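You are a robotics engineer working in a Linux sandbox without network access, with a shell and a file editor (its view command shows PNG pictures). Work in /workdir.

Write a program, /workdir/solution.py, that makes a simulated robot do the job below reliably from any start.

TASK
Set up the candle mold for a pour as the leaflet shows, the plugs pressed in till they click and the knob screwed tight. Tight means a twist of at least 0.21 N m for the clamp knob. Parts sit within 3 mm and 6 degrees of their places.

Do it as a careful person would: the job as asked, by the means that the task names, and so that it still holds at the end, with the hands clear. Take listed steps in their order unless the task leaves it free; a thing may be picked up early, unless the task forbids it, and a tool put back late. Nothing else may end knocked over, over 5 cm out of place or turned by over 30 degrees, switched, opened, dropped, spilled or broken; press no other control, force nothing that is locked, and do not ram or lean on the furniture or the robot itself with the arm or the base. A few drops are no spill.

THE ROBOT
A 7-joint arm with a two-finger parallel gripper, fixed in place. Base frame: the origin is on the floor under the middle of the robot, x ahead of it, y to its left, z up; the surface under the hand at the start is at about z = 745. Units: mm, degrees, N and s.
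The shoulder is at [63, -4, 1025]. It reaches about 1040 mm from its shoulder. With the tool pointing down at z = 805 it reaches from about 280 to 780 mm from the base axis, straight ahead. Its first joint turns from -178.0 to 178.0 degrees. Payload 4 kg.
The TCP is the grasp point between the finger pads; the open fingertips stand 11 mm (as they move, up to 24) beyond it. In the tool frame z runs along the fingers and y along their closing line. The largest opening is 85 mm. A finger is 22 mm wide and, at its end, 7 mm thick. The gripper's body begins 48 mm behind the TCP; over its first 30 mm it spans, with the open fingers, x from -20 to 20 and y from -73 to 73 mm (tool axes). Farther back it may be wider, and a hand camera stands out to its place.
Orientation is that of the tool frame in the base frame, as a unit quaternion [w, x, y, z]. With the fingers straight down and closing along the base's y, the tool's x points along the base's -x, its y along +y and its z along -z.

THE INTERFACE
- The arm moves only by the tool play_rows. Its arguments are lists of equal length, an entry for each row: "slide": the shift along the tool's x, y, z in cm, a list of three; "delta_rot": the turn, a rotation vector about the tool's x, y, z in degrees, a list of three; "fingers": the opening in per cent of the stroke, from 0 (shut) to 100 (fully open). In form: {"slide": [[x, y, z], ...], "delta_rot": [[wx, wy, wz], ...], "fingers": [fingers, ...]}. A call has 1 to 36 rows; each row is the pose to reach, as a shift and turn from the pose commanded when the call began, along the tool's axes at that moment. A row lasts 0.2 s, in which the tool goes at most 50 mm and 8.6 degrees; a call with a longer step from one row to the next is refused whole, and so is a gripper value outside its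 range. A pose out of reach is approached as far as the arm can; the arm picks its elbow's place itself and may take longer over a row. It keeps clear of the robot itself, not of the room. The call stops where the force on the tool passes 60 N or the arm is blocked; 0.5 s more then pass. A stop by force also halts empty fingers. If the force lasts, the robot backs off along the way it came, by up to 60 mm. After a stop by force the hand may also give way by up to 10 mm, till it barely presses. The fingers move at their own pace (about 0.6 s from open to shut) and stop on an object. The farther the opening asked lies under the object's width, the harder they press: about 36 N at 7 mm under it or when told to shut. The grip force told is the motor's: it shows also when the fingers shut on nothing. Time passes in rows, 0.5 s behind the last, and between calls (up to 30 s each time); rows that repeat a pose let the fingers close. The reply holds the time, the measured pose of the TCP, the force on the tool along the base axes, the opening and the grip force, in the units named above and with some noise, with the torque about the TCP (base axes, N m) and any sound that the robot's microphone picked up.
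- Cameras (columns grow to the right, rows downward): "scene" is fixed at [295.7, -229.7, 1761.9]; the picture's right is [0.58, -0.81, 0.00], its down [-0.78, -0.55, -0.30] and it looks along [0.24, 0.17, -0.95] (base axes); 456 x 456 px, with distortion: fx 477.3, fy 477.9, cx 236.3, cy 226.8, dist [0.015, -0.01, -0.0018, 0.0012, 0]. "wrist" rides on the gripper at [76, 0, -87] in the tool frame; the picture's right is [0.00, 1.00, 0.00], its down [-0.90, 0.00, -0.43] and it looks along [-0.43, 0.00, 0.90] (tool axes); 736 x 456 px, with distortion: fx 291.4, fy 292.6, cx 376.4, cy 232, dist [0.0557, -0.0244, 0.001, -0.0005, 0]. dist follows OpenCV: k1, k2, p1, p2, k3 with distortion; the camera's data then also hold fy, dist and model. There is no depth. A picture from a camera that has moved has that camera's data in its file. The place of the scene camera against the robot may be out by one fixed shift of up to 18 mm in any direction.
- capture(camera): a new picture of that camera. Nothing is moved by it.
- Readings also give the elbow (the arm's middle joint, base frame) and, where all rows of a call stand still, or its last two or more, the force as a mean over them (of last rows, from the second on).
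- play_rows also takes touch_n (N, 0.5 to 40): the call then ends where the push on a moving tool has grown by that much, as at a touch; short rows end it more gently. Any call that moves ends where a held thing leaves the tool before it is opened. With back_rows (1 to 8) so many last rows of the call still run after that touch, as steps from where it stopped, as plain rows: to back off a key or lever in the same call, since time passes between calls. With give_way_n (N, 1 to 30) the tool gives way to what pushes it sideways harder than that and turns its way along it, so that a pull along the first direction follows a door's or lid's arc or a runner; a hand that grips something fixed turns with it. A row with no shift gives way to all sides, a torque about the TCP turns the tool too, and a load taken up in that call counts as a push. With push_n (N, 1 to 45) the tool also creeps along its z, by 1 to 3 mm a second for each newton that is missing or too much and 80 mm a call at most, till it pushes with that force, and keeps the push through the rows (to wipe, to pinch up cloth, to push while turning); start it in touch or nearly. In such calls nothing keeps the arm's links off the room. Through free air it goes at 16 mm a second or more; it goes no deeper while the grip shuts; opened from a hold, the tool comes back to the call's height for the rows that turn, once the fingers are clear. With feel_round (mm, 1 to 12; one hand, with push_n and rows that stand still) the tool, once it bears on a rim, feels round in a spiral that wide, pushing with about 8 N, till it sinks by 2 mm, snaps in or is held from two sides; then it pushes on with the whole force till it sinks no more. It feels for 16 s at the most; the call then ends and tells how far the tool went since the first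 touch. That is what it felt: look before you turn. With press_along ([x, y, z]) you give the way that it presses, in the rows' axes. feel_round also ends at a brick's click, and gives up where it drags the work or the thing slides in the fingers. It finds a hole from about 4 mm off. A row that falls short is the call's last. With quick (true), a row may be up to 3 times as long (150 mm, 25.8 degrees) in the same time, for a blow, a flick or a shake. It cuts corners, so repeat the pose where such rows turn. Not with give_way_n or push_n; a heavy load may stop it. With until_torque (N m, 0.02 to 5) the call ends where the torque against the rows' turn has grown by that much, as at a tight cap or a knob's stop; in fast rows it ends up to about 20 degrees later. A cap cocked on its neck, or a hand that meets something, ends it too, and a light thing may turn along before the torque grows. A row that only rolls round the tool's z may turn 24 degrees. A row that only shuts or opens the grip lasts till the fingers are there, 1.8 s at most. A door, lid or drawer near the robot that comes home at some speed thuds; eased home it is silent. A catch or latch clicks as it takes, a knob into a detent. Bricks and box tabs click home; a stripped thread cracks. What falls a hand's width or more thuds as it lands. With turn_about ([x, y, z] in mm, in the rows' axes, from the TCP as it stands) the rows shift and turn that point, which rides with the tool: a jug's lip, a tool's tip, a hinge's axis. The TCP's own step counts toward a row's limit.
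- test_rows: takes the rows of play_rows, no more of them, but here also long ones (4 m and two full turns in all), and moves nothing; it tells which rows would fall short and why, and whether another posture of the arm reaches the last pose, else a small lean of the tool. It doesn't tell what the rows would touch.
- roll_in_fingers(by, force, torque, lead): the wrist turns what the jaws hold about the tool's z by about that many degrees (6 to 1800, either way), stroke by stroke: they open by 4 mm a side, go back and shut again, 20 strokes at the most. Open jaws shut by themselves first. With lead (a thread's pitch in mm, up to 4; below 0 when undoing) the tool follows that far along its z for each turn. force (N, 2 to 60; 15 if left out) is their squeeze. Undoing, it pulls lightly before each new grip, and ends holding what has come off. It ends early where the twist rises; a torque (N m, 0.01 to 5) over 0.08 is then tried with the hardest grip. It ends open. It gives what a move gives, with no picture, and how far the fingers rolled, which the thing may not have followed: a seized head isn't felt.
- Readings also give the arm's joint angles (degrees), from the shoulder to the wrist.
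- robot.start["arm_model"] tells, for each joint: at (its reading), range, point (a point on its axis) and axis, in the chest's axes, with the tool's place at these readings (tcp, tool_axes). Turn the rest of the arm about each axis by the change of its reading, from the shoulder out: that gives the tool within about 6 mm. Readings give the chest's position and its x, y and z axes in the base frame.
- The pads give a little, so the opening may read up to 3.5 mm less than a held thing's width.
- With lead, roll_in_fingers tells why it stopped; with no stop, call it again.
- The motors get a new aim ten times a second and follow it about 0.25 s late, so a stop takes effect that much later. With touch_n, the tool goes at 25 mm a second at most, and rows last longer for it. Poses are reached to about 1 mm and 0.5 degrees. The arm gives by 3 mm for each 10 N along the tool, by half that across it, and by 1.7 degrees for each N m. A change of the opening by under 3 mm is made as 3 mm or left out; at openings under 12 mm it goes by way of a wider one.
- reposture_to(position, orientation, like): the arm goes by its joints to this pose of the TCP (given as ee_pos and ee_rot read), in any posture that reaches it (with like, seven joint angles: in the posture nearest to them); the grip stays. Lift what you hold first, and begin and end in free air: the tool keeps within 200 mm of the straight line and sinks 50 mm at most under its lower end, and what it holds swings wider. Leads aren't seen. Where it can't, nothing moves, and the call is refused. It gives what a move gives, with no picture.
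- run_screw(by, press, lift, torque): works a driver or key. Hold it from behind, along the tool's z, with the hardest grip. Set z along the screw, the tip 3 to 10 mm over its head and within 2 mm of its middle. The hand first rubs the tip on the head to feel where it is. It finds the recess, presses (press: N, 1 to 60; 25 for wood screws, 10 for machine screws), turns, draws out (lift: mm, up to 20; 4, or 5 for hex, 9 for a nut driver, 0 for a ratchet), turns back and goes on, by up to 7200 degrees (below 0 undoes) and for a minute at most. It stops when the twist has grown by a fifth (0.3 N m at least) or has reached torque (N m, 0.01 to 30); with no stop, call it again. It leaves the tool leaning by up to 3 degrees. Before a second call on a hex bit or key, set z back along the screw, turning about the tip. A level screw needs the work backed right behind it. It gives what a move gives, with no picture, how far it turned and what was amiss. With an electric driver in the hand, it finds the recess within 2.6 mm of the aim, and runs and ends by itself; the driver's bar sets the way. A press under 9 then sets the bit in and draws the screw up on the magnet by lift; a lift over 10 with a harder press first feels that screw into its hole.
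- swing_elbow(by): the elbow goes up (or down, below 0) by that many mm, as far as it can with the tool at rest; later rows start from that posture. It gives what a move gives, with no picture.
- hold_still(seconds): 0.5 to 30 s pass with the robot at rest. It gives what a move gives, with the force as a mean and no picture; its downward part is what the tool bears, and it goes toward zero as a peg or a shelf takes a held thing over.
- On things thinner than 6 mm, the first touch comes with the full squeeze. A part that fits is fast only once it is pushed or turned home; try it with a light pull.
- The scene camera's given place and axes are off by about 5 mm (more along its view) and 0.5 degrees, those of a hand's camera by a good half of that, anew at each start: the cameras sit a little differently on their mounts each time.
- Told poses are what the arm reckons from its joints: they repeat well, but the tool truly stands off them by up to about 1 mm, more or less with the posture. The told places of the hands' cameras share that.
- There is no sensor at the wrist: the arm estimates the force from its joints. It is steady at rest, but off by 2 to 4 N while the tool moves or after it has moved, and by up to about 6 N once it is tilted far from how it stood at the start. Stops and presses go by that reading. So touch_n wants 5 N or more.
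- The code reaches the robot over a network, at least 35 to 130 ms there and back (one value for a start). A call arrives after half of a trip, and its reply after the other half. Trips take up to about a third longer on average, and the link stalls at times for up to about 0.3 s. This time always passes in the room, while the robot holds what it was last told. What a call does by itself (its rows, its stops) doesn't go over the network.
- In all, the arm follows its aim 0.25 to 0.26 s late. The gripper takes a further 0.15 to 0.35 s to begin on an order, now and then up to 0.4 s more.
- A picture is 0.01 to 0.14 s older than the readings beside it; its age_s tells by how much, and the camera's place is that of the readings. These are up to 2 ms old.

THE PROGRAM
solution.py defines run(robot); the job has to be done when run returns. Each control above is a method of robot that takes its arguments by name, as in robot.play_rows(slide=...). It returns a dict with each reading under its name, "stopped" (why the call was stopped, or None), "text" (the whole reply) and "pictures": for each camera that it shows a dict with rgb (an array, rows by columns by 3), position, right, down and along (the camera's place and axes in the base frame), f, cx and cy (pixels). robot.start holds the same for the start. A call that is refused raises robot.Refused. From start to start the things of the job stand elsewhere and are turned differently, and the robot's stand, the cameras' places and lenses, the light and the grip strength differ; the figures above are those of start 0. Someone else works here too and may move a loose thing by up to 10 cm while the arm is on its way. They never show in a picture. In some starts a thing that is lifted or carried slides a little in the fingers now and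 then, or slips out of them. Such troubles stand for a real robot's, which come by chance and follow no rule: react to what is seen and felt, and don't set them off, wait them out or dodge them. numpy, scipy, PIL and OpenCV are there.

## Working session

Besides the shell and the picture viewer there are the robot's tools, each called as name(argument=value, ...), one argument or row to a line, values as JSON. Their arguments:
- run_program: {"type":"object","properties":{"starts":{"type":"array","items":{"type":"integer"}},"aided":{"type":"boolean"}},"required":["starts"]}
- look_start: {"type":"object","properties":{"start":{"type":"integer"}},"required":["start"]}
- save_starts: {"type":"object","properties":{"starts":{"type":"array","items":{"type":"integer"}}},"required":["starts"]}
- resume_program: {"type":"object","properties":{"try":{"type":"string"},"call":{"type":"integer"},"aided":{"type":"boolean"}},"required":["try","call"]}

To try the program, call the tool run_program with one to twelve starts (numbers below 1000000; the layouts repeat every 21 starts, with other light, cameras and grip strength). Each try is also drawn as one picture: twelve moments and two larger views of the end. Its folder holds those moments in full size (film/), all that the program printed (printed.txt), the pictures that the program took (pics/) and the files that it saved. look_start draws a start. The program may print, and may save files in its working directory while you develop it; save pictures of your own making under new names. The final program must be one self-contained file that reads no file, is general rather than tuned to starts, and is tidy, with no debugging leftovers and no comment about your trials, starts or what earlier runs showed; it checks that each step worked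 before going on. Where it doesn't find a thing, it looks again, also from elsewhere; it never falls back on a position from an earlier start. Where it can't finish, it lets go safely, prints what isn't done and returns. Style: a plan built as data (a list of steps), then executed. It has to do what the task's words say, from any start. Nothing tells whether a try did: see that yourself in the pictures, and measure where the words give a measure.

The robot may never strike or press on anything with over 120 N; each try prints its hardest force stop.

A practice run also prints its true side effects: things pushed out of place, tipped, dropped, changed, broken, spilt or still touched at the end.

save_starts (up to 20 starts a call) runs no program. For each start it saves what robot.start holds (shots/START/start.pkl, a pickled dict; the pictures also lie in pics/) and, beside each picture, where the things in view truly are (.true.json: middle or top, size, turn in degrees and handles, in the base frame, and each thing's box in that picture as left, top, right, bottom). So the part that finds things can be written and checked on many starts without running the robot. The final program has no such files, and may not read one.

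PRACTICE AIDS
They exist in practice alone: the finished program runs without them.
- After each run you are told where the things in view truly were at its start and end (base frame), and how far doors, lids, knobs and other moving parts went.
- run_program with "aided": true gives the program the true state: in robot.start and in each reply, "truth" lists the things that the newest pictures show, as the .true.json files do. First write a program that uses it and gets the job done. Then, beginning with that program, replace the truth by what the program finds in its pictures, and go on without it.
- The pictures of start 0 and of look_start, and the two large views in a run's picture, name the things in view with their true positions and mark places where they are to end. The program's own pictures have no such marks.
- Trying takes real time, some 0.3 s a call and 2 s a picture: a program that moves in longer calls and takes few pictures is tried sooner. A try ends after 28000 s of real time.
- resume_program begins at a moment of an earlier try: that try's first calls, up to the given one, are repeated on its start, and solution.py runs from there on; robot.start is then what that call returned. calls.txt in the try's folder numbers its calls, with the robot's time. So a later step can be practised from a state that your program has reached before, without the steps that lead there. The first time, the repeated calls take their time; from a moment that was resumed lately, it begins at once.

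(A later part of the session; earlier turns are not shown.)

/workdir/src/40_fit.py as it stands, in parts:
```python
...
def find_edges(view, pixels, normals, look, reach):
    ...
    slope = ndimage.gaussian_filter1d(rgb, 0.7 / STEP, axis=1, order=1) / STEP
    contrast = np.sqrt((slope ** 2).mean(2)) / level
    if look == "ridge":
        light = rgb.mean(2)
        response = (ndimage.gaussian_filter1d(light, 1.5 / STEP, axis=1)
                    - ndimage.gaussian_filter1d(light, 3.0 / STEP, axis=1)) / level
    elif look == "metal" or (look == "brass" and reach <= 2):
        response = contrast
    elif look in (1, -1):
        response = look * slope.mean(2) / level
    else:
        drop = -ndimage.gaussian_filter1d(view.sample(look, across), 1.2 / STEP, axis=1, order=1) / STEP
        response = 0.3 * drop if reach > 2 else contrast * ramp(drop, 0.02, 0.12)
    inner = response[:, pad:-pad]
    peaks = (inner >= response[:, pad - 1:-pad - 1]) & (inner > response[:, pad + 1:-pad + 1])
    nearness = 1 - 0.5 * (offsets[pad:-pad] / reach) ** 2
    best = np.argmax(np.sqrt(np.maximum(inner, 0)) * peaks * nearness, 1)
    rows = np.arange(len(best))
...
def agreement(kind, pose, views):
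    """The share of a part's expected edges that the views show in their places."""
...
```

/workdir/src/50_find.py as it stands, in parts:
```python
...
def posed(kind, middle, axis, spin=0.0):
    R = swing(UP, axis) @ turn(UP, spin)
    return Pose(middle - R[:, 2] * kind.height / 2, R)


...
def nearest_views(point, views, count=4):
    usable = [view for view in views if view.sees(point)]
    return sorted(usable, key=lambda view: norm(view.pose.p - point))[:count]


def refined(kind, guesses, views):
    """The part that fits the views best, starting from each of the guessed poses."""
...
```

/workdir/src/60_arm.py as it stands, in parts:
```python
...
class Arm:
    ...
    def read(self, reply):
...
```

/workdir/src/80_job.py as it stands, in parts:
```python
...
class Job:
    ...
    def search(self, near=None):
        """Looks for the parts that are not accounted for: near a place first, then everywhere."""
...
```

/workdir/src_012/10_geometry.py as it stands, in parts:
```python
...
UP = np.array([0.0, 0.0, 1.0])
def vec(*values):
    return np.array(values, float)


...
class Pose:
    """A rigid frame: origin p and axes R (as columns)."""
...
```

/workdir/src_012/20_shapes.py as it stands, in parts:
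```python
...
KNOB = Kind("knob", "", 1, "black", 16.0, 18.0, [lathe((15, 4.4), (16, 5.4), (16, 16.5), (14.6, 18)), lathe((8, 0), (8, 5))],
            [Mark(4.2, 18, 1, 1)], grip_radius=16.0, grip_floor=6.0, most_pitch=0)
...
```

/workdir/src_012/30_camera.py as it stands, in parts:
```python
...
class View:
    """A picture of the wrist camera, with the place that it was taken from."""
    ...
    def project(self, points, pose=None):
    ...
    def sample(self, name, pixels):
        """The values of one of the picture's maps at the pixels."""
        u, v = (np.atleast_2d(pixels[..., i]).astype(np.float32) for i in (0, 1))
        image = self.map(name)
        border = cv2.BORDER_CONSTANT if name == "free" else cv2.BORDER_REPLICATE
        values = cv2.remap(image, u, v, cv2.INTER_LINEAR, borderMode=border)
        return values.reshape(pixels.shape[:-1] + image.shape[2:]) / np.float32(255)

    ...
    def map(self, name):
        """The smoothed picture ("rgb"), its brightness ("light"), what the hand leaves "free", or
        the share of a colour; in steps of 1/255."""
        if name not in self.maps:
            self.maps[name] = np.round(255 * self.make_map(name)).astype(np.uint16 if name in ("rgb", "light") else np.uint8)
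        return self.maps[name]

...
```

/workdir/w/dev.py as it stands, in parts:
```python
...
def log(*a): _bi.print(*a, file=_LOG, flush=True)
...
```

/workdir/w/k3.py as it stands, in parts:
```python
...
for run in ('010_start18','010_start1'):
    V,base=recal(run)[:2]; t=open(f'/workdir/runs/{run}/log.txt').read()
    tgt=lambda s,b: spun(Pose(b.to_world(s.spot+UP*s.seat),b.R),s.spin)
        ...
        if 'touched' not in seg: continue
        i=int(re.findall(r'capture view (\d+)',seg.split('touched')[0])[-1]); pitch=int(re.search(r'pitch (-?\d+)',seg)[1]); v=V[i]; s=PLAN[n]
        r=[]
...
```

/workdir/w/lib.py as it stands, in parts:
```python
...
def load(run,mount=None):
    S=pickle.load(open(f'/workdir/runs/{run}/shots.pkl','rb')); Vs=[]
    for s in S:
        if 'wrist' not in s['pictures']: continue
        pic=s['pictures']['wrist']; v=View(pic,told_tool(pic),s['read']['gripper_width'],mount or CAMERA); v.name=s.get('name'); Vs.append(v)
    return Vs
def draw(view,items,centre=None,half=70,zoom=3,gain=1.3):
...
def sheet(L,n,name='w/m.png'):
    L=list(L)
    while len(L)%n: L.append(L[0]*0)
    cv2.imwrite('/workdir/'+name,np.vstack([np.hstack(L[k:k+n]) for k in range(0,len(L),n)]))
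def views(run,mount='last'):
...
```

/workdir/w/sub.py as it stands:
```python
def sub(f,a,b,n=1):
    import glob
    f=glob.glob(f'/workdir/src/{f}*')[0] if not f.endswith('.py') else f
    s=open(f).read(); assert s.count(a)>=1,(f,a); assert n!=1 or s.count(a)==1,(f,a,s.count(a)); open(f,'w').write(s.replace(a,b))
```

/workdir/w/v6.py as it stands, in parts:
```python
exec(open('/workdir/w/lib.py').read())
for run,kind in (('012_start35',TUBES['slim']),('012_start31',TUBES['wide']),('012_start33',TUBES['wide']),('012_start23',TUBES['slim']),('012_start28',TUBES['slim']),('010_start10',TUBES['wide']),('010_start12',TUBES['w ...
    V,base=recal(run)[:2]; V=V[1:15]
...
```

run_program(
  starts=[31,33,35,46,47,50,51,53],
)

```text
start 31: the program ran to its end; ended at 958 s after 441 calls; force stops 0; side effects: none; picture: runs/013_start31/film.png
truly, at the start (base frame, mm): wick pin middle [710.0, 6.0, 797.0], turned -90.0 degrees; wide mold tube middle [700.0, 345.0, 789.0], turned -90.0 degrees; wide centering ring middle [411.0, 81.0, 753.0], turned 95.0 degrees; wick pin middle [710.0, -34.0, 797.0], turned -90.0 degrees; slim mold tube middle [663.0, 265.0, 789.0], turned 12.0 degrees; slim centering ring middle [726.0, 194.0, 762.0], turned 91.0 degrees; wick pin middle [710.0, -74.0, 797.0], turned -90.0 degrees; slim mold tube middle [396.0, 365.0, 780.0], turned 177.0 degrees; slim centering ring middle [486.0, -104.0, 762.0], turned -54.0 degrees; wick pin middle [710.0, -114.0, 797.0], turned -90.0 degrees; wide mold tube middle [811.0, 411.0, 768.0], turned 90.0 degrees; wide centering ring middle [654.0, -30.0, 762.0], turned -57.0 degrees; clamp cross middle [561.0, -202.0, 762.0], turned -17.0 degrees; wide mold plug middle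 [649.0, 457.0, 764.0], turned -68.0 degrees; slim mold plug middle [542.0, 441.0, 764.0], turned 153.0 degrees; slim mold plug middle [705.0, 97.0, 764.0], turned -26.0 degrees
truly, at the end (base frame, mm): wick pin middle [542.0, 179.0, 816.0], turned -77.0 degrees; wide mold tube middle [619.0, 178.0, 807.0], turned 125.0 degrees; wide centering ring middle [541.0, 102.0, 844.0], turned -179.0 degrees; wick pin middle [619.0, 102.0, 816.0], turned -90.0 degrees; slim mold tube middle [619.0, 101.0, 807.0], turned -33.0 degrees; slim centering ring middle [542.0, 179.0, 844.0], turned 1.0 degrees; wick pin middle [619.0, 178.0, 816.0], turned -114.0 degrees; slim mold tube middle [542.0, 179.0, 807.0], turned 131.0 degrees; slim centering ring middle [618.0, 102.0, 844.0], turned -90.0 degrees; wick pin middle [542.0, 102.0, 816.0], turned -68.0 degrees; wide mold tube middle [542.0, 102.0, 807.0], turned 9.0 degrees; wide centering ring middle [620.0, 178.0, 844.0], turned -90.0 degrees; clamp cross middle [580.0, 140.0, 860.0], turned 0.0 degrees; wide mold plug middle [542.0, 102.0, 776.0], turned -14.0 degrees; slim mold plug middle [542.0, 179.0, 776.0], turned -179.0 degrees; slim mold plug middle [619.0, 102.0, 776.0], turned -29.0 degrees
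step 1 (wide plug): the arm fell short of its goal
step 2 (wide plug): the arm fell short of its goal
step 3 (slim plug): the arm fell short of its goal
step 4 (slim plug): the arm fell short of its goal
step 7 (pin): the pin is not in the fingers
The mold is set up.

start 33: the program ran to its end; ended at 1225 s after 594 calls; force stops 0; side effects: none; picture: runs/013_start33/film.png
truly, at the start (base frame, mm): wick pin middle [710.0, -44.0, 797.0], turned -90.0 degrees; wide mold tube middle [620.0, 292.0, 789.0], turned -149.0 degrees; wide centering ring middle [459.0, 68.0, 753.0], turned 1.0 degrees; wick pin middle [710.0, -84.0, 797.0], turned -90.0 degrees; slim mold tube middle [745.0, 137.0, 789.0], turned -84.0 degrees; slim centering ring middle [615.0, -45.0, 762.0], turned -90.0 degrees; wick pin middle [710.0, -124.0, 797.0], turned -90.0 degrees; slim mold tube middle [574.0, 437.0, 789.0], turned 142.0 degrees; slim centering ring middle [437.0, -67.0, 753.0], turned -169.0 degrees; wick pin middle [710.0, -164.0, 797.0], turned -90.0 degrees; wide mold tube middle [776.0, 504.0, 768.0], turned 148.0 degrees; wide centering ring middle [615.0, -115.0, 762.0], turned -90.0 degrees; clamp cross middle [624.0, -324.0, 758.0], turned 92.0 degrees; wide mold plug middle [511.0, 214.0, 764.0], turned -170.0 degrees; slim mold plug middle [499.0, 293.0, 764.0], turned 133.0 degrees; slim mold plug middle [716.0, 49.0, 764.0], turned -160.0 degrees
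truly, at the end (base frame, mm): wick pin middle [619.0, 52.0, 816.0], turned -97.0 degrees; wide mold tube middle [618.0, 129.0, 807.0], turned -110.0 degrees; wide centering ring middle [542.0, 52.0, 844.0], turned 0.0 degrees; wick pin middle [542.0, 129.0, 816.0], turned -52.0 degrees; slim mold tube middle [542.0, 129.0, 807.0], turned -92.0 degrees; slim centering ring middle [542.0, 129.0, 844.0], turned -1.0 degrees; wick pin middle [619.0, 129.0, 816.0], turned -37.0 degrees; slim mold tube middle [619.0, 52.0, 807.0], turned 22.0 degrees; slim centering ring middle [619.0, 52.0, 844.0], turned -179.0 degrees; wick pin middle [542.0, 52.0, 816.0], turned -75.0 degrees; wide mold tube middle [542.0, 51.0, 807.0], turned -40.0 degrees; wide centering ring middle [618.0, 129.0, 844.0], turned 0.0 degrees; clamp cross middle [580.0, 90.0, 860.0], turned -180.0 degrees; wide mold plug middle [619.0, 129.0, 776.0], turned 157.0 degrees; slim mold plug middle [542.0, 129.0, 776.0], turned -175.0 degrees; slim mold plug middle [619.0, 52.0, 776.0], turned 178.0 degrees
step 1 (wide plug): the arm fell short of its goal
step 2 (wide plug): the arm fell short of its goal
step 3 (slim plug): the arm fell short of its goal
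step 4 (slim plug): the arm fell short of its goal
step 7 (pin): the pin is not in the fingers
step 10 (wide tube): the arm fell short of its goal
step 10 (wide tube): the wide tube is not in the fingers
step 11 (slim tube): the slim tube is not in the fingers
step 12 (slim tube): the arm fell short of its goal
step 12 (slim tube): the arm fell short of its goal
step 17 (cross): the cross is not in the fingers
The mold is set up.

start 35: the program ran to its end; ended at 995 s after 482 calls; force stops 0; side effects: none; picture: runs/013_start35/film.png
truly, at the start (base frame, mm): wick pin middle [710.0, 106.0, 797.0], turned -90.0 degrees; wide mold tube middle [619.0, 448.0, 789.0], turned 116.0 degrees; wide centering ring middle [427.0, 253.0, 753.0], turned 111.0 degrees; wick pin middle [710.0, 66.0, 797.0], turned -90.0 degrees; slim mold tube middle [693.0, 145.0, 789.0], turned -97.0 degrees; slim centering ring middle [615.0, 105.0, 762.0], turned -90.0 degrees; wick pin middle [710.0, 26.0, 797.0], turned -90.0 degrees; slim mold tube middle [426.0, 458.0, 762.0], turned -93.0 degrees; slim centering ring middle [477.0, 28.0, 758.0], turned 107.0 degrees; wick pin middle [710.0, -14.0, 797.0], turned -90.0 degrees; wide mold tube middle [730.0, 535.0, 789.0], turned -34.0 degrees; wide centering ring middle [615.0, 35.0, 762.0], turned -90.0 degrees; clamp cross middle [592.0, -116.0, 762.0], turned 71.0 degrees; wide mold plug middle [610.0, 562.0, 764.0], turned 166.0 degrees; slim mold plug middle [511.0, 539.0, 764.0], turned -70.0 degrees; slim mold plug middle [739.0, 248.0, 764.0], turned -154.0 degrees
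truly, at the end (base frame, mm): wick pin middle [619.0, 202.0, 816.0], turned -37.0 degrees; wide mold tube middle [619.0, 279.0, 807.0], turned 99.0 degrees; wide centering ring middle [541.0, 201.0, 844.0], turned 90.0 degrees; wick pin middle [542.0, 279.0, 816.0], turned -142.0 degrees; slim mold tube middle [542.0, 279.0, 807.0], turned -104.0 degrees; slim centering ring middle [541.0, 279.0, 844.0], turned -13.0 degrees; wick pin middle [630.0, 121.0, 756.0], turned -146.0 degrees; slim mold tube middle [619.0, 202.0, 807.0], turned -138.0 degrees; slim centering ring middle [619.0, 202.0, 844.0], turned 0.0 degrees; wick pin middle [542.0, 202.0, 816.0], turned -122.0 degrees; wide mold tube middle [542.0, 202.0, 807.0], turned 86.0 degrees; wide centering ring middle [618.0, 279.0, 844.0], turned 0.0 degrees; clamp cross middle [581.0, 240.0, 860.0], turned 90.0 degrees; wide mold plug middle [542.0, 202.0, 776.0], turned 148.0 degrees; slim mold plug middle [542.0, 279.0, 776.0], turned -119.0 degrees; slim mold plug middle [619.0, 202.0, 776.0], turned -94.0 degrees
step 1 (wide plug): the arm fell short of its goal
step 2 (wide plug): the arm fell short of its goal
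step 3 (slim plug): the arm fell short of its goal
step 4 (slim plug): the arm fell short of its goal
step 6 (pin): the pin is not in the fingers
The mold is set up.

start 46: the program ran to its end; ended at 1751 s after 907 calls; force stops 0; side effects: none; picture: runs/013_start46/film.png
truly, at the start (base frame, mm): wick pin middle [710.0, -94.0, 797.0], turned -90.0 degrees; wide mold tube middle [720.0, 260.0, 789.0], turned 149.0 degrees; wide centering ring middle [506.0, -85.0, 762.0], turned 15.0 degrees; wick pin middle [710.0, -134.0, 797.0], turned -90.0 degrees; slim mold tube middle [704.0, 83.0, 789.0], turned 2.0 degrees; slim centering ring middle [718.0, 6.0, 762.0], turned 129.0 degrees; wick pin middle [710.0, -174.0, 797.0], turned -90.0 degrees; slim mold tube middle [376.0, 227.0, 780.0], turned -178.0 degrees; slim centering ring middle [577.0, -363.0, 753.0], turned 150.0 degrees; wick pin middle [710.0, -214.0, 797.0], turned -90.0 degrees; wide mold tube middle [698.0, 380.0, 789.0], turned -163.0 degrees; wide centering ring middle [615.0, -165.0, 762.0], turned -90.0 degrees; clamp cross middle [511.0, -187.0, 762.0], turned 86.0 degrees; wide mold plug middle [540.0, 170.0, 764.0], turned -90.0 degrees; slim mold plug middle [584.0, 334.0, 764.0], turned 21.0 degrees; slim mold plug middle [678.0, 164.0, 764.0], turned -157.0 degrees
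truly, at the end (base frame, mm): wick pin middle [542.0, 79.0, 816.0], turned -52.0 degrees; wide mold tube middle [619.0, 79.0, 807.0], turned 20.0 degrees; wide centering ring middle [541.0, 1.0, 844.0], turned -1.0 degrees; wick pin middle [619.0, 2.0, 816.0], turned -83.0 degrees; slim mold tube middle [542.0, 79.0, 807.0], turned -7.0 degrees; slim centering ring middle [542.0, 79.0, 844.0], turned 90.0 degrees; wick pin middle [619.0, 79.0, 816.0], turned -44.0 degrees; slim mold tube middle [619.0, 1.0, 807.0], turned 113.0 degrees; slim centering ring middle [619.0, 2.0, 844.0], turned 179.0 degrees; wick pin middle [542.0, 2.0, 816.0], turned -67.0 degrees; wide mold tube middle [542.0, 1.0, 807.0], turned -126.0 degrees; wide centering ring middle [619.0, 78.0, 844.0], turned -90.0 degrees; clamp cross middle [580.0, 40.0, 860.0], turned 90.0 degrees; wide mold plug middle [619.0, 79.0, 776.0], turned -111.0 degrees; slim mold plug middle [542.0, 79.0, 776.0], turned 71.0 degrees; slim mold plug middle [619.0, 2.0, 776.0], turned 153.0 degrees
step 1 (wide plug): the arm fell short of its goal
step 2 (wide plug): the arm fell short of its goal
step 3 (slim plug): the arm fell short of its goal
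step 4 (slim plug): the arm fell short of its goal
step 18 (knob): no knob was found that the hand can take
step 18 (knob): no knob was found that the hand can take
step 18 (knob): no knob was found that the hand can take
step 18 (knob): no knob was found that the hand can take
step 18 (knob): no knob was found that the hand can take
step 18 (knob): no knob was found that the hand can take
Not done: step 18 (knob).

start 47: the program ran to its end; ended at 1093 s after 518 calls; force stops 0; side effects: none; picture: runs/013_start47/film.png
truly, at the start (base frame, mm): wick pin middle [710.0, 156.0, 797.0], turned -90.0 degrees; wide mold tube middle [697.0, 344.0, 789.0], turned 84.0 degrees; wide centering ring middle [540.0, 155.0, 762.0], turned -90.0 degrees; wick pin middle [710.0, 116.0, 797.0], turned -90.0 degrees; slim mold tube middle [739.0, 224.0, 789.0], turned 166.0 degrees; slim centering ring middle [656.0, 167.0, 762.0], turned 28.0 degrees; wick pin middle [710.0, 76.0, 797.0], turned -90.0 degrees; slim mold tube middle [591.0, 559.0, 789.0], turned 139.0 degrees; slim centering ring middle [536.0, 43.0, 762.0], turned -17.0 degrees; wick pin middle [710.0, 36.0, 797.0], turned -90.0 degrees; wide mold tube middle [707.0, 637.0, 789.0], turned -115.0 degrees; wide centering ring middle [652.0, 90.0, 762.0], turned -55.0 degrees; clamp cross middle [531.0, -62.0, 762.0], turned 159.0 degrees; wide mold plug middle [402.0, 283.0, 755.0], turned -32.0 degrees; slim mold plug middle [571.0, 659.0, 764.0], turned 69.0 degrees; slim mold plug middle [743.0, 406.0, 764.0], turned -90.0 degrees
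truly, at the end (base frame, mm): wick pin middle [619.0, 328.0, 816.0], turned -90.0 degrees; wide mold tube middle [619.0, 329.0, 807.0], turned -67.0 degrees; wide centering ring middle [541.0, 251.0, 844.0], turned -1.0 degrees; wick pin middle [541.0, 252.0, 816.0], turned -86.0 degrees; slim mold tube middle [542.0, 328.0, 807.0], turned 152.0 degrees; slim centering ring middle [618.0, 251.0, 844.0], turned 1.0 degrees; wick pin middle [542.0, 329.0, 816.0], turned -105.0 degrees; slim mold tube middle [619.0, 251.0, 807.0], turned -170.0 degrees; slim centering ring middle [541.0, 328.0, 844.0], turned 91.0 degrees; wick pin middle [618.0, 251.0, 816.0], turned -81.0 degrees; wide mold tube middle [541.0, 252.0, 807.0], turned -44.0 degrees; wide centering ring middle [619.0, 328.0, 844.0], turned -90.0 degrees; clamp cross middle [580.0, 290.0, 860.0], turned 177.0 degrees; wide mold plug middle [619.0, 329.0, 776.0], turned -79.0 degrees; slim mold plug middle [542.0, 329.0, 776.0], turned 146.0 degrees; slim mold plug middle [619.0, 252.0, 776.0], turned -125.0 degrees
step 1 (wide plug): the arm fell short of its goal
step 2 (wide plug): the wide plug is not in the fingers
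step 2 (wide plug): the arm fell short of its goal
step 3 (slim plug): the arm fell short of its goal
step 4 (slim plug): the arm fell short of its goal
step 5 (pin): the pin is not in the fingers
step 10 (wide tube): the wide tube is not in the fingers
step 10 (wide tube): the wide tube is not in the fingers
The mold is set up.

start 50: the program ran to its end; ended at 913 s after 412 calls; force stops 0; side effects: none; picture: runs/013_start50/film.png
truly, at the start (base frame, mm): wick pin middle [710.0, 56.0, 797.0], turned -90.0 degrees; wide mold tube middle [700.0, 395.0, 789.0], turned -90.0 degrees; wide centering ring middle [504.0, 54.0, 762.0], turned -107.0 degrees; wick pin middle [710.0, 16.0, 797.0], turned -90.0 degrees; slim mold tube middle [634.0, 379.0, 789.0], turned 54.0 degrees; slim centering ring middle [629.0, 56.0, 762.0], turned -97.0 degrees; slim mold tube middle [581.0, 544.0, 789.0], turned 5.0 degrees; slim centering ring middle [498.0, -99.0, 762.0], turned -47.0 degrees; wick pin middle [710.0, -64.0, 797.0], turned -90.0 degrees; wide mold tube middle [741.0, 557.0, 789.0], turned -165.0 degrees; wide centering ring middle [615.0, -15.0, 762.0], turned -90.0 degrees; clamp cross middle [637.0, -108.0, 762.0], turned 7.0 degrees; wide mold plug middle [585.0, 463.0, 764.0], turned -109.0 degrees; slim mold plug middle [399.0, 441.0, 755.0], turned -121.0 degrees; slim mold plug middle [722.0, 149.0, 764.0], turned -177.0 degrees; wide mold plug middle [706.0, 254.0, 764.0], turned 140.0 degrees
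truly, at the end (base frame, mm): wick pin middle [619.0, 229.0, 816.0], turned -106.0 degrees; wide mold tube middle [618.0, 229.0, 807.0], turned 133.0 degrees; wide centering ring middle [541.0, 152.0, 844.0], turned -91.0 degrees; wick pin middle [542.0, 152.0, 816.0], turned -75.0 degrees; slim mold tube middle [542.0, 229.0, 807.0], turned 24.0 degrees; slim centering ring middle [618.0, 152.0, 844.0], turned -90.0 degrees; wick pin middle [542.0, 229.0, 816.0], turned -89.0 degrees; slim mold tube middle [618.0, 152.0, 807.0], turned 50.0 degrees; slim centering ring middle [541.0, 229.0, 844.0], turned -90.0 degrees; wick pin middle [619.0, 152.0, 816.0], turned -98.0 degrees; wide mold tube middle [541.0, 152.0, 807.0], turned -175.0 degrees; wide centering ring middle [618.0, 229.0, 844.0], turned -90.0 degrees; clamp cross middle [581.0, 190.0, 860.0], turned 0.0 degrees; wide mold plug middle [542.0, 152.0, 776.0], turned -91.0 degrees; slim mold plug middle [542.0, 229.0, 776.0], turned -163.0 degrees; slim mold plug middle [619.0, 152.0, 776.0], turned 147.0 degrees
step 1 (wide plug): the arm fell short of its goal
step 2 (wide plug): the arm fell short of its goal
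step 3 (slim plug): the arm fell short of its goal
step 4 (slim plug): the arm fell short of its goal
The mold is set up.

start 51: the program ran to its end; ended at 902 s after 421 calls; force stops 0; side effects: none; picture: runs/013_start51/film.png
truly, at the start (base frame, mm): wick pin middle [710.0, 6.0, 797.0], turned -90.0 degrees; wide mold tube middle [700.0, 345.0, 789.0], turned -90.0 degrees; wide centering ring middle [519.0, 8.0, 762.0], turned -87.0 degrees; wick pin middle [710.0, -34.0, 797.0], turned -90.0 degrees; slim mold tube middle [678.0, 285.0, 789.0], turned -164.0 degrees; slim centering ring middle [640.0, -71.0, 762.0], turned 94.0 degrees; wick pin middle [710.0, -74.0, 797.0], turned -90.0 degrees; slim mold tube middle [650.0, 432.0, 789.0], turned -77.0 degrees; slim centering ring middle [531.0, -90.0, 762.0], turned -170.0 degrees; wick pin middle [710.0, -114.0, 797.0], turned -90.0 degrees; wide mold tube middle [686.0, 515.0, 789.0], turned 63.0 degrees; wide centering ring middle [711.0, 95.0, 762.0], turned -98.0 degrees; clamp cross middle [560.0, -244.0, 761.0], turned -63.0 degrees; wide mold plug middle [410.0, 290.0, 755.0], turned -165.0 degrees; slim mold plug middle [561.0, 412.0, 764.0], turned 10.0 degrees; slim mold plug middle [711.0, 215.0, 764.0], turned 164.0 degrees
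truly, at the end (base frame, mm): wick pin middle [618.0, 179.0, 816.0], turned -105.0 degrees; wide mold tube middle [619.0, 179.0, 807.0], turned 125.0 degrees; wide centering ring middle [542.0, 103.0, 844.0], turned -89.0 degrees; wick pin middle [542.0, 103.0, 816.0], turned -53.0 degrees; slim mold tube middle [542.0, 179.0, 807.0], turned 165.0 degrees; slim centering ring middle [542.0, 179.0, 844.0], turned 89.0 degrees; wick pin middle [542.0, 179.0, 816.0], turned -89.0 degrees; slim mold tube middle [618.0, 101.0, 807.0], turned -144.0 degrees; slim centering ring middle [618.0, 102.0, 844.0], turned -179.0 degrees; wick pin middle [619.0, 101.0, 816.0], turned -82.0 degrees; wide mold tube middle [542.0, 103.0, 807.0], turned 94.0 degrees; wide centering ring middle [618.0, 179.0, 844.0], turned -90.0 degrees; clamp cross middle [580.0, 140.0, 860.0], turned 0.0 degrees; wide mold plug middle [542.0, 102.0, 776.0], turned 65.0 degrees; slim mold plug middle [542.0, 179.0, 776.0], turned 53.0 degrees; slim mold plug middle [619.0, 102.0, 776.0], turned -143.0 degrees
step 1 (wide plug): the arm fell short of its goal
step 2 (wide plug): the arm fell short of its goal
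step 3 (slim plug): the arm fell short of its goal
step 4 (slim plug): the arm fell short of its goal
The mold is set up.

start 53: the program ran to its end; ended at 1048 s after 503 calls; force stops 0; side effects: none; picture: runs/013_start53/film.png
truly, at the start (base frame, mm): wick pin middle [710.0, 6.0, 797.0], turned -90.0 degrees; wide mold tube middle [706.0, 169.0, 789.0], turned 169.0 degrees; wide centering ring middle [419.0, 124.0, 753.0], turned 86.0 degrees; wick pin middle [710.0, -34.0, 797.0], turned -90.0 degrees; slim mold tube middle [627.0, 263.0, 789.0], turned -96.0 degrees; slim centering ring middle [593.0, -77.0, 762.0], turned 78.0 degrees; wick pin middle [710.0, -74.0, 797.0], turned -90.0 degrees; slim mold tube middle [627.0, 491.0, 789.0], turned 114.0 degrees; slim centering ring middle [478.0, -93.0, 759.0], turned -45.0 degrees; wick pin middle [710.0, -114.0, 797.0], turned -90.0 degrees; wide mold tube middle [746.0, 459.0, 789.0], turned 18.0 degrees; wide centering ring middle [658.0, -61.0, 762.0], turned -71.0 degrees; clamp cross middle [541.0, -244.0, 761.0], turned 120.0 degrees; wide mold plug middle [478.0, 349.0, 762.0], turned -101.0 degrees; slim mold plug middle [505.0, 440.0, 764.0], turned -76.0 degrees; slim mold plug middle [718.0, 94.0, 764.0], turned 79.0 degrees
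truly, at the end (base frame, mm): wick pin middle [542.0, 179.0, 816.0], turned -79.0 degrees; wide mold tube middle [619.0, 178.0, 807.0], turned -141.0 degrees; wide centering ring middle [541.0, 102.0, 844.0], turned 94.0 degrees; wick pin middle [619.0, 179.0, 816.0], turned -75.0 degrees; slim mold tube middle [542.0, 179.0, 807.0], turned -132.0 degrees; slim centering ring middle [542.0, 178.0, 844.0], turned 177.0 degrees; wick pin middle [542.0, 102.0, 816.0], turned -77.0 degrees; slim mold tube middle [619.0, 102.0, 807.0], turned 176.0 degrees; slim centering ring middle [618.0, 102.0, 844.0], turned 179.0 degrees; wick pin middle [619.0, 102.0, 816.0], turned -82.0 degrees; wide mold tube middle [541.0, 102.0, 807.0], turned 142.0 degrees; wide centering ring middle [618.0, 179.0, 844.0], turned -91.0 degrees; clamp cross middle [580.0, 140.0, 860.0], turned 180.0 degrees; wide mold plug middle [542.0, 102.0, 776.0], turned 173.0 degrees; slim mold plug middle [542.0, 179.0, 776.0], turned -31.0 degrees; slim mold plug middle [619.0, 102.0, 776.0], turned 127.0 degrees
step 1 (wide plug): the arm fell short of its goal
step 2 (wide plug): the arm fell short of its goal
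step 3 (slim plug): the arm fell short of its goal
step 4 (slim plug): the arm fell short of its goal
step 12 (slim tube): the slim tube is not in the fingers
step 17 (cross): the cross is not in the fingers
The mold is set up.
```

```bash
cd /workdir && cat > w/at.sh <<'E'
#!/bin/bash
# at.sh run pattern before after [occurrence] [width]
f=/workdir/runs/$1/log.txt; n=$(grep -n "$2" $f | sed -n "${5:-1}p" | cut -d: -f1)
awk -v n=$n -v a=$3 -v b=$4 'NR>=n-a && NR<=n+b' $f | grep -v -E "^ base|slid\?" | sed -E 's/ M=\[[^]]*\]//; s/play_rows //; s/; the commanded pose now lies.*got//; s/the force on the tool changed by as much as was asked/touch/; s/ ?mean force: \[[^]]*\]//; s/ +/ /g' | cut -c1-${6:-200}
E
chmod +x w/at.sh; w/at.sh 013_start50 TROUBLE 9 3; echo ======; w/at.sh 013_start35 "pin is not in" 14 60 | sed -E 's/ J=\[[^]]*\]//' | grep -v -E '^ #[0-9]+ [0-9]+ t=.*w=8[45]'
```

```text
 #44 2 {'touch_n': 12} t=102.3 p=[619.0, 228.2, 806.2] F=[-0.3, -1.4, 0.9] w=36.5 g=29.3 J=[18, 60, -5, 53, 0, 76, -26] 
 #45 1 t=103.1 p=[619.1, 228.2, 806.2] F=[-0.3, -1.4, 0.9] w=36.5 g=29.2 J=[18, 60, -5, 53, 0, 76, -26] 
 #46 1 t=103.9 p=[618.6, 228.2, 805.8] F=[0.0, -1.1, -0.3] w=36.5 g=29.9 J=[18, 60, -5, 53, 0, 76, -26] 
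 #47 7 {'touch_n': 8} t=105.9 p=[619.1, 228.6, 798.5] F=[-0.3, -2.2, 1.2] w=40.3 g=51.1 J=[18, 61, -5, 53, 0, 75, -26] stopped in row 7: touch
 touched at [0.5 0.03 1.44]
 #48 12 {'push_n': 45.0} t=108.9 p=[619.1, 228.4, 795.7] F=[-5.7, -7.5, 46.2] w=40.3 g=51.0 J=[18, 60, -4, 56, 0, 72, -26] | heard: snap
 #49 3 t=110.1 p=[619.1, 228.4, 795.7] F=[0.4, -2.7, 24.8] w=40.3 g=51.5 J=[18, 60, -4, 56, 0, 72, -26] 
 #50 2 t=112.0 p=[619.1, 228.4, 795.7] F=[-0.7, -1.3, 2.4] w=54.4 g=0.0 J=[18, 60, -4, 56, 0, 72, -26]
 #51 3 t=113.3 p=[620.7, 227.2, 821.7] F=[-0.3, -2.3, -0.9] w=54.4 g=0.0 J=[18, 59, -4, 52, -1, 78, -26] 
TROUBLE the arm fell short of its goal
STEP step 2 (wide plug) calls 51 time 113.3
 #52 3 t=115.3 p=[624.8, 226.6, 845.3] F=[0.5, -1.3, -1.0] w=54.4 g=0.0 J=[18, 59, -4, 49, -1, 82, -26] 
 #53 10 t=117.9 p=[550.8, 142.3, 961.5] F=[-0.8, -0.6, -0.1] w=85.1 g=0.0 J=[9, 25, -10, 92, 5, 52, -4] 
======
 sits pin 1 [-0.19 0.34 0. ] 0.0 0.71
STEP step 6 (pin) calls 179 time 316.6
take pin [710.95 26.86 797.41] pitch 0 cost 1.3
 #180 12 t=320.4 p=[711.9, 29.3, 896.6] F=[0.2, -0.3, 2.2] w=16.8 g=0.1 
 #181 capture view 56
 #182 11 t=323.3 p=[711.9, 29.0, 896.7] F=[0.1, -0.2, 1.5] w=16.8 g=0.1 
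 #183 capture view 57
 seen [711.19 26.87 797.84] moved [0.25 0.01 0.43] tilt 1.8 [0.86, 0.87]
 #184 2 t=324.8 p=[710.9, 29.4, 880.9] F=[0.9, -0.8, 1.9] w=16.8 g=0.1 
 #185 9 {'touch_n': 10} t=327.2 p=[710.9, 28.1, 839.3] F=[0.7, -0.8, 2.4] w=16.8 g=0.0 
 #186 2 t=328.7 p=[710.8, 28.0, 840.7] F=[0.9, -0.7, 2.0] w=3.9 g=36.2
 hold off [0.56 0. 0.38] width 3.9
 #187 3 t=329.9 p=[711.0, 28.2, 865.6] F=[1.0, -0.1, -0.4] w=3.9 g=36.7 
 #188 12 t=331.9 p=[607.0, 133.4, 887.1] F=[0.6, -1.5, 1.5] w=0.0 g=33.4 stopped in row 8: the held thing left the tool; the commanded pose is now the measured one
TROUBLE the pin is not in the fingers
STEP step 6 (pin) calls 188 time 331.9
 #189 2 t=333.3 p=[607.8, 133.2, 887.2] F=[1.3, -1.0, 0.7] w=16.8 g=0.1
 #190 4 t=334.7 p=[607.0, 134.5, 943.8] F=[0.7, -0.4, 0.7] w=16.8 g=0.0 
 #192 capture view 58
 #194 capture view 59
 #196 capture view 60
 #198 capture view 61
rescan 13 5 cross [ 592. -115. 762.] t0 0.88; wide tube [730. 536. 789.] t0 0.77; knob [847. -40. 754.] t0 0.69; slim tube [426. 459. 762.] t90 0.70; wide tube [619. 448. 789.] t0 0.82; wide ring [615
STEP step 6 (pin) calls 198 time 343.2
take pin [620.41 281.08 799.37] pitch 0 cost 9.3
 #199 11 t=348.8 p=[625.8, 282.2, 923.4] F=[0.3, -0.3, 2.1] w=16.4 g=0.1 
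 #200 capture view 62
 #201 12 t=351.9 p=[624.1, 281.8, 898.4] F=[0.5, -0.9, 1.6] w=16.4 g=0.0 
 #202 capture view 63
 seen [620.71 280.37 802.12] moved [ 0.3 -0.7 2.75] tilt 1.7 [0.67, 0.71]
 #203 2 t=353.2 p=[623.1, 282.1, 885.4] F=[-0.1, -1.4, 1.6] w=16.4 g=0.0 
 #204 9 {'touch_n': 10} t=355.6 p=[621.6, 280.9, 843.9] F=[0.4, -0.4, 2.2] w=16.4 g=0.1 
 #205 2 t=357.0 p=[621.8, 280.6, 843.9] F=[1.2, -1.6, 2.3] w=3.9 g=36.7
 hold off [ 0.55 0. -0.71] width 3.9
 #206 3 t=358.1 p=[621.7, 281.5, 869.5] F=[0.0, -0.5, 0.2] w=3.9 g=36.7 
 #207 16 t=362.0 p=[541.3, 201.7, 899.0] F=[2.0, -1.3, 1.6] w=3.9 g=36.6 
 #208 capture view 64
 #209 5 {'touch_n': 12} t=363.7 p=[541.7, 201.7, 875.1] F=[0.0, -0.1, 1.4] w=3.9 g=36.3 
 #210 11 {'touch_n': 8} t=366.4 p=[541.5, 201.8, 850.1] F=[2.5, -0.9, 3.8] w=3.9 g=36.5 
 touched at [ 0.25 -0.12 -7.83]
 #211 2 t=367.8 p=[541.5, 201.8, 850.0] F=[0.6, -0.3, 2.8] w=16.8 g=0.0
 #212 4 t=369.1 p=[541.2, 201.7, 907.0] F=[0.8, -0.6, 0.5] w=16.8 g=0.1 
 #213 capture view 65
 sits pin 1 [-0.46 0.88 0. ] 0.0 0.64
STEP step 7 (pin) calls 213 time 369.1
take pin [711.07 66.21 797.25] pitch 0 cost 2.2
 #214 11 t=372.6 p=[711.0, 69.3, 896.1] F=[0.6, -0.1, 1.2] w=16.8 g=0.1 
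 #215 capture view 66
 #216 11 t=375.4 p=[711.5, 69.1, 896.5] F=[-0.4, -1.3, 1.1] w=16.8 g=0.0 
 #217 capture view 67
 seen [710.97 67. 797.72] moved [-0.1 0.79 0.47] tilt 1.7 [0.81, 0.85]
 #218 2 t=376.8 p=[711.3, 69.5, 880.9] F=[0.5, -0.8, 3.3] w=16.8 g=0.1 
 #219 9 {'touch_n': 10} t=379.1 p=[711.5, 67.7, 839.7] F=[0.5, -1.0, 1.0] w=16.8 g=0.1 
 #220 2 t=380.7 p=[711.4, 67.8, 839.7] F=[0.2, -0.7, 1.7] w=3.9 g=37.0
 hold off [ 0.25 -0. -0.51] width 3.9
 #221 3 t=381.9 p=[711.2, 68.0, 865.3] F=[1.1, -0.6, 0.2] w=3.9 g=36.6 
 #222 18 t=386.1 p=[541.1, 279.2, 899.6] F=[1.2, -0.5, 2.1] w=3.9 g=37.6 
 #223 capture view 68
 #224 5 {'touch_n': 12} t=387.8 p=[541.5, 279.1, 875.4] F=[0.2, 0.0, 2.4] w=3.9 g=36.7 
 #225 11 {'touch_n': 8} t=390.7 p=[541.4, 279.2, 857.5] F=[1.6, -0.6, 1.4] w=3.9 g=36.6 stopped in row 11: touch
 touched at [ 0.06 0.18 -0.63]
 #226 2 t=391.9 p=[541.1, 279.1, 857.3] F=[1.2, -0.7, 1.1] w=16.8 g=0.0
 #227 4 t=393.4 p=[541.3, 279.4, 915.0] F=[0.7, -0.3, -0.4] w=16.8 g=0.1 
 #228 capture view 69
 sits pin 1 [-0.85 0.73 0. ] 0.0 0.8
STEP step 8 (pin) calls 228 time 393.4
take pin [711.17 106.2 797.62] pitch 0 cost 3.4
 #229 12 t=396.8 p=[710.9, 109.8, 896.8] F=[1.0, -0.6, 1.7] w=16.8 g=0.1 
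 #230 capture view 70
```

```bash
cd /workdir && grep -A5 "push_n': 45" runs/012_start23/log.txt | head -14 | sed -E 's/ M=\[[^]]*\]//; s/ J=\[[^]]*\]//' | cut -c1-330; grep -A5 "push_n': 45" runs/013_start47/log.txt | head -14 | sed -E 's/ M=\[[^]]*\]//; s/ J=\[[^]]*\]//' | cut -c1-330
```

```text
  #69 play_rows 12 {'push_n': 45.0} t=164.6 p=[668.3, 230.2, 795.5] F=[-18.4, -2.3, 46.0] w=41.1 g=37.7 mean force: [-14.13, -2.0, 34.33] | heard: snap
  #70 play_rows 3  t=165.7 p=[668.3, 230.2, 795.6] F=[-3.9, 1.2, 25.4] w=41.1 g=37.1 
  #71 play_rows 2  t=167.5 p=[668.5, 230.1, 795.0] F=[-0.3, -1.0, 0.0] w=54.1 g=0.0 mean force: [-0.08, -0.89, -0.19]
  #72 play_rows 3  t=168.7 p=[664.0, 233.1, 820.7] F=[-0.9, -1.5, -2.2] w=54.1 g=0.0 
  #73 capture view 28
 sits wide plug 1 [0.48 0.92 0.  ] 0.0 0.41
--
  #89 play_rows 12 {'push_n': 45.0} t=196.6 p=[592.7, 151.8, 796.0] F=[-21.7, -5.2, 42.1] w=39.6 g=40.3 mean force: [-17.93, -4.14, 34.21] | heard: snap
  #90 play_rows 3  t=197.8 p=[592.7, 151.8, 796.0] F=[-7.3, -2.5, 18.0] w=39.6 g=40.3 
  #91 play_rows 2  t=199.5 p=[592.6, 151.8, 795.9] F=[-1.3, -1.4, -0.4] w=54.1 g=0.1 mean force: [-1.32, -1.18, -0.29]
  #92 play_rows 3  t=200.7 p=[583.9, 151.2, 829.7] F=[-0.7, -1.8, -1.2] w=54.1 g=0.0 
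  #93 capture view 33
 sits wide plug 1 [-0.09  0.44  0.  ] 0.0 0.51
--
  #48 play_rows 12 {'push_n': 45.0} t=108.8 p=[619.8, 329.4, 795.1] F=[-5.9, -7.3, 46.4] w=39.9 g=45.1 mean force: [-4.76, -5.82, 35.37] | heard: snap
  #49 play_rows 3  t=110.0 p=[619.8, 329.4, 795.1] F=[1.2, -0.6, 25.9] w=39.9 g=45.1 
  #50 play_rows 2  t=111.8 p=[619.8, 329.4, 795.0] F=[0.8, 0.4, 1.4] w=54.0 g=0.1 mean force: [0.99, 0.43, 1.63]
  #51 play_rows 3  t=112.9 p=[621.5, 327.0, 819.5] F=[1.3, 0.2, -1.3] w=54.0 g=0.1 
TROUBLE the arm fell short of its goal
STEP step 2 (wide plug) calls 51 time 112.9
--
  #92 play_rows 12 {'push_n': 45.0} t=176.9 p=[541.3, 252.4, 795.1] F=[-11.0, -12.2, 44.4] w=39.9 g=38.2 mean force: [-8.78, -9.6, 35.8] | heard: snap
  #93 play_rows 3  t=178.1 p=[541.4, 252.4, 795.2] F=[-1.1, -3.6, 18.8] w=39.9 g=37.5 
  #94 play_rows 2  t=179.9 p=[541.3, 252.5, 795.1] F=[1.2, -0.7, 0.0] w=54.0 g=0.1 mean force: [1.2, -0.72, 0.36]
  #95 play_rows 3  t=181.0 p=[538.9, 245.2, 829.7] F=[1.1, -0.1, -0.2] w=54.0 g=0.1 
TROUBLE the arm fell short of its goal
STEP step 3 (slim plug) calls 95 time 181.0
--
```

```bash
cd /workdir && sed -n '/step 18/,$p' runs/013_start46/log.txt | grep -v -E '^  #|^ base' | cut -c1-200 | head -20; grep -o "knob \[[^;]*" runs/013_start46/log.txt | head -3; grep ^mount runs/013_start46/log.txt
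```

```text
STEP step 18 (knob) calls 350 time 608.8
take knob [ 824.99 -297.57  753.63] pitch -20 cost 47.0
 seen [ 824.16 -298.06  755.26] moved [-0.83 -0.49  1.64] tilt 0.0 [0.43, 0.3]
rescan 1 17 knob [ 824. -298.  755.] t0 0.64
take knob [ 824.49 -297.84  754.65] pitch -20 cost 47.1
 seen [ 824.25 -297.52  755.53] moved [-0.24  0.32  0.88] tilt 0.0 [0.49, 0.28]
rescan 0 17 
rescan 1 17 knob [ 825. -298.  754.] t0 0.85
take knob [ 824.87 -297.57  754.17] pitch -20 cost 47.1
 seen [ 824.38 -297.45  754.08] moved [-0.49  0.12 -0.09] tilt 0.0 [0.41, 0.25]
rescan 0 17 
rescan 0 17 
rescan 0 17 
rescan 1 17 knob [ 825. -298.  754.] t0 0.85
TROUBLE no knob was found that the hand can take
STEP step 18 (knob) calls 459 time 849.9
rescan 1 17 knob [ 824. -298.  754.] t0 0.60
STEP step 18 (knob) calls 468 time 882.0
take knob [ 824.42 -297.83  754.45] pitch -20 cost 47.1
 seen [ 824.06 -298.02  754.73] moved [-0.36 -0.18  0.28] tilt 0.0 [0.44, 0.28]
knob [ 825. -298.  754.] t0 0.89
knob [ 825. -298.  754.] t0 0.89
knob [ 825. -298.  754.] t0 0.89
mount [0.68 2.74 2.28] [-0.13  0.21  0.09] base [580.32  40.36 766.05] 45.00694181979307 0.16760055278483801
```

```bash
cd /workdir && sed -n '/step 18/,$p' runs/013_start46/log.txt | grep capture | head -2; cat > w/v7.py <<'E'
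exec(open('/workdir/w/lib.py').read())
V=views('013_start46'); V=[v for v in V if v.call>350][:6]
p=refined(KNOB,[posed(KNOB,vec(825,-298,754),UP)],V[:2]); print(p.middle,p.score)
sheet([draw(v,[(KNOB,p.pose)],half=60,zoom=4,gain=1.0) for v in V[:3]],3)
for v in V[:3]:
    px=v.project(p.middle+vec(-8,8,9)).astype(int); print(v.rgb[px[1]-3:px[1]+3,px[0]-3:px[0]+3].mean((0,1)), np.percentile(v.rgb.max(2),60))
E
python w/v7.py
```

```text
  #352 capture view 96
  #354 capture view 97
[ 824.14 -298.1   755.33] 0.3665976485147125
[24.06 24.67 26.14] 132.0
[29.11 30.06 33.08] 146.0
[43.56 46.22 51.69] 137.0
```

View /workdir/w/m.png

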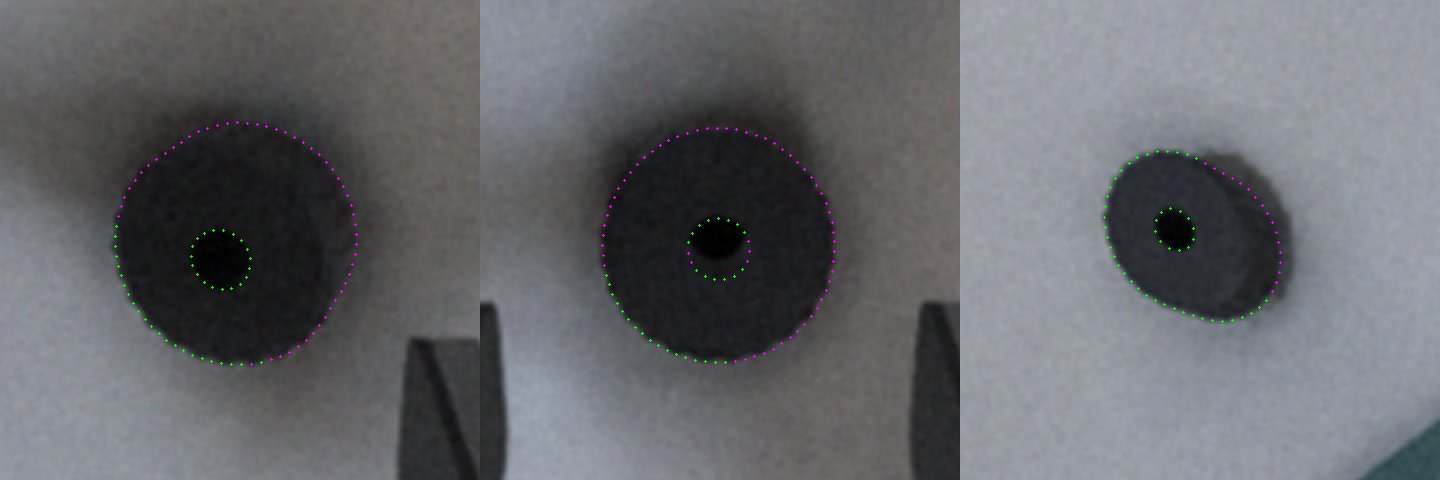

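```bash
cd /workdir && cat > w/k5.py <<'E'
exec(open('/workdir/w/lib.py').read())
import re,os
# cache: for each run the survey views near the knob, the two close views, the in-hand and seated views
def knobviews(run):
    c=f'/tmp/kn_{run}.pkl'
    if os.path.exists(c): return pickle.load(open(c,'rb'))
    L=open(f'/workdir/runs/{run}/log.txt').read(); i=L.index('take knob'); m=vec(*map(float,re.search(r'take knob \[([^]]*)\]',L).group(1).split()))
    idx=[int(a) for a in re.findall(r'capture view (\d+)',L[i:])][:6]; V=views(run)
    far=nearest_views(m,V[1:15]); out=(m,[(v.__dict__|{'maps':{}}) for v in far],[(V[k].__dict__|{'maps':{}}) for k in idx], vec(*map(float,re.search(r'base \[([^]]*)\]',L).group(1).split())))
    def plain(d): return {k:((x.p,x.R) if isinstance(x,Pose) else x) for k,x in d.items()}
    out=(m,[plain(d) for d in out[1]],[plain(d) for d in out[2]],out[3]); pickle.dump(out,open(c,'wb')); return out
def mk(d):
    v=View.__new__(View); v.__dict__.update(d); v.tool=Pose(*d['tool']); v.pose=Pose(*d['pose']); return v
for run in ['012_start23','012_start24','012_start27','012_start28','012_start37']+[f'013_start{i}' for i in (31,33,35,46,47,50,51,53)]:
    m,far,near,b=knobviews(run); far=[mk(d) for d in far]; near=[mk(d) for d in near]
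    a=refined(KNOB,[posed(KNOB,m+vec(2,-2,3),UP)],far); c=refined(KNOB,[posed(KNOB,m+vec(1,1,-1),UP)],near[:2])
    s=refined(KNOB,[Pose(b+UP*101.8)],near[3:5])
    print(run,'far',a.middle,round(a.score,2),'near',c.middle-a.middle,round(c.pose.tilt),[round(agreement(KNOB,c.pose,[v]),2) for v in near[:2]],'seated',s.pose.p-b-UP*101.8,round(s.score,2))
E
python w/k5.py; python - <<'E'
exec(open('/workdir/w/sub.py').read())
sub('40','''    elif look in (1, -1):
''','''    elif look == "black":
        inside = view.sample(look, across - 2 * normals[:, None])
        response = contrast * inside * (slope.sum(2) > 0)
    elif look in (1, -1):
''')
E
python w/k5.py
```

```text
012_start23 far [ 810.33 -121.02  762.66] 0.62 near [-0.1   0.73  1.72] 0 [0.79, 0.59] seated [ 0.  0. -0.] 0.0
012_start24 far [ 835.73 -220.16  753.07] 0.91 near [-0.94 -0.96  1.74] 0 [0.57, 0.57] seated [ 0.  0. -0.] 0.0
012_start27 far [ 798.43 -165.07  762.42] 0.75 near [0.18 0.27 0.85] 0 [0.73, 0.87] seated [ 0.  0. -0.] 0.0
012_start28 far [ 673.9  -175.21  762.79] 0.72 near [ 0.46 -0.21  1.1 ] 0 [0.83, 0.81] seated [0.56 0.19 0.96] 0.7
012_start37 far [ 738.15 -181.09  763.13] 0.72 near [0.35 0.09 0.76] 0 [0.61, 0.73] seated [0.78 0.25 0.87] 0.72
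013_start31 far [ 743.02 -231.83  761.16] 0.74 near [0.28 0.37 1.65] 0 [0.74, 0.5] seated [ 0.  0. -0.] 0.0
013_start33 far [ 759.71 -214.46  762.1 ] 0.68 near [-0.46  0.66  1.72] 0 [0.71, 0.64] seated [ 0.  0. -0.] 0.0
013_start35 far [846.61 -39.79 753.72] 0.69 near [-0.36 -0.38  0.92] 0 [0.71, 0.71] seated [ 0.  0. -0.] 0.0
013_start46 far [ 824.99 -297.58  753.62] 0.89 near [-0.7  -0.32  1.26] 0 [0.43, 0.31] seated [ 0.  0. -0.] 0.0
013_start47 far [763.61  35.74 761.97] 0.6 near [-0.11  0.34  1.77] 0 [0.73, 0.6] seated [0.96 0.27 0.95] 0.7
013_start50 far [ 736.82 -164.31  762.01] 0.63 near [0.49 0.57 1.45] 0 [0.85, 0.75] seated [0.83 0.28 0.98] 0.71
013_start51 far [ 759.89 -162.46  762.37] 0.73 near [-0.14  0.54  1.64] 0 [0.72, 0.61] seated [ 0.  0. -0.] 0.0
013_start53 far [ 701.85 -255.93  754.12] 0.63 near [ 0.03 -0.83 -0.14] 0 [0.44, 0.48] seated [0.86 0.23 0.07] 0.66
012_start23 far [ 810.1  -120.93  762.33] 0.67 near [0.15 0.5  2.27] 0 [0.75, 0.57] seated [ 0.  0. -0.] 0.0
012_start24 far [ 835.67 -220.09  753.25] 0.91 near [-0.77 -0.97  1.35] 0 [0.84, 0.81] seated [ 0.  0. -0.] 0.0
012_start27 far [ 798.3  -164.79  762.58] 0.75 near [ 0.15 -0.07  0.65] 0 [0.64, 0.55] seated [ 0.  0. -0.] 0.0
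012_start28 far [ 674.09 -175.19  762.89] 0.69 near [ 0.1  -0.2   0.93] 0 [0.71, 0.57] seated [0.66 0.18 0.91] 0.73
012_start37 far [ 738.24 -180.45  763.8 ] 0.79 near [-0.01 -0.42  0.19] 0 [0.74, 0.69] seated [0.65 0.19 0.89] 0.76
013_start31 far [ 743.12 -231.18  761.88] 0.76 near [0.01 0.1  1.74] 0 [0.58, 0.71] seated [ 0.  0. -0.] 0.0
013_start33 far [ 759.32 -214.    762.79] 0.72 near [-0.06  0.23  0.93] 0 [0.78, 0.64] seated [ 0.  0. -0.] 0.0
013_start35 far [846.58 -39.83 753.84] 0.72 near [-0.32 -0.36  0.84] 0 [0.81, 0.92] seated [ 0.  0. -0.] 0.0
013_start46 far [ 824.95 -297.54  753.79] 0.9 near [-0.65 -0.51  1.28] 0 [0.89, 0.81] seated [ 0.  0. -0.] 0.0
013_start47 far [763.17  36.16 762.71] 0.68 near [ 0.31 -0.06  1.11] 0 [0.78, 0.65] seated [0.83 0.24 1.  ] 0.72
013_start50 far [ 737.21 -164.24  761.95] 0.57 near [0.   0.53 1.81] 0 [0.6, 0.65] seated [0.54 0.23 0.66] 0.72
013_start51 far [ 759.67 -162.18  762.64] 0.78 near [0.1  0.21 1.42] 0 [0.81, 0.6] seated [ 0.  0. -0.] 0.0
013_start53 far [ 701.87 -255.83  754.48] 0.63 near [-0.   -0.6  -0.36] 0 [0.57, 0.59] seated [ 0.66  0.17 -0.18] 0.69
```

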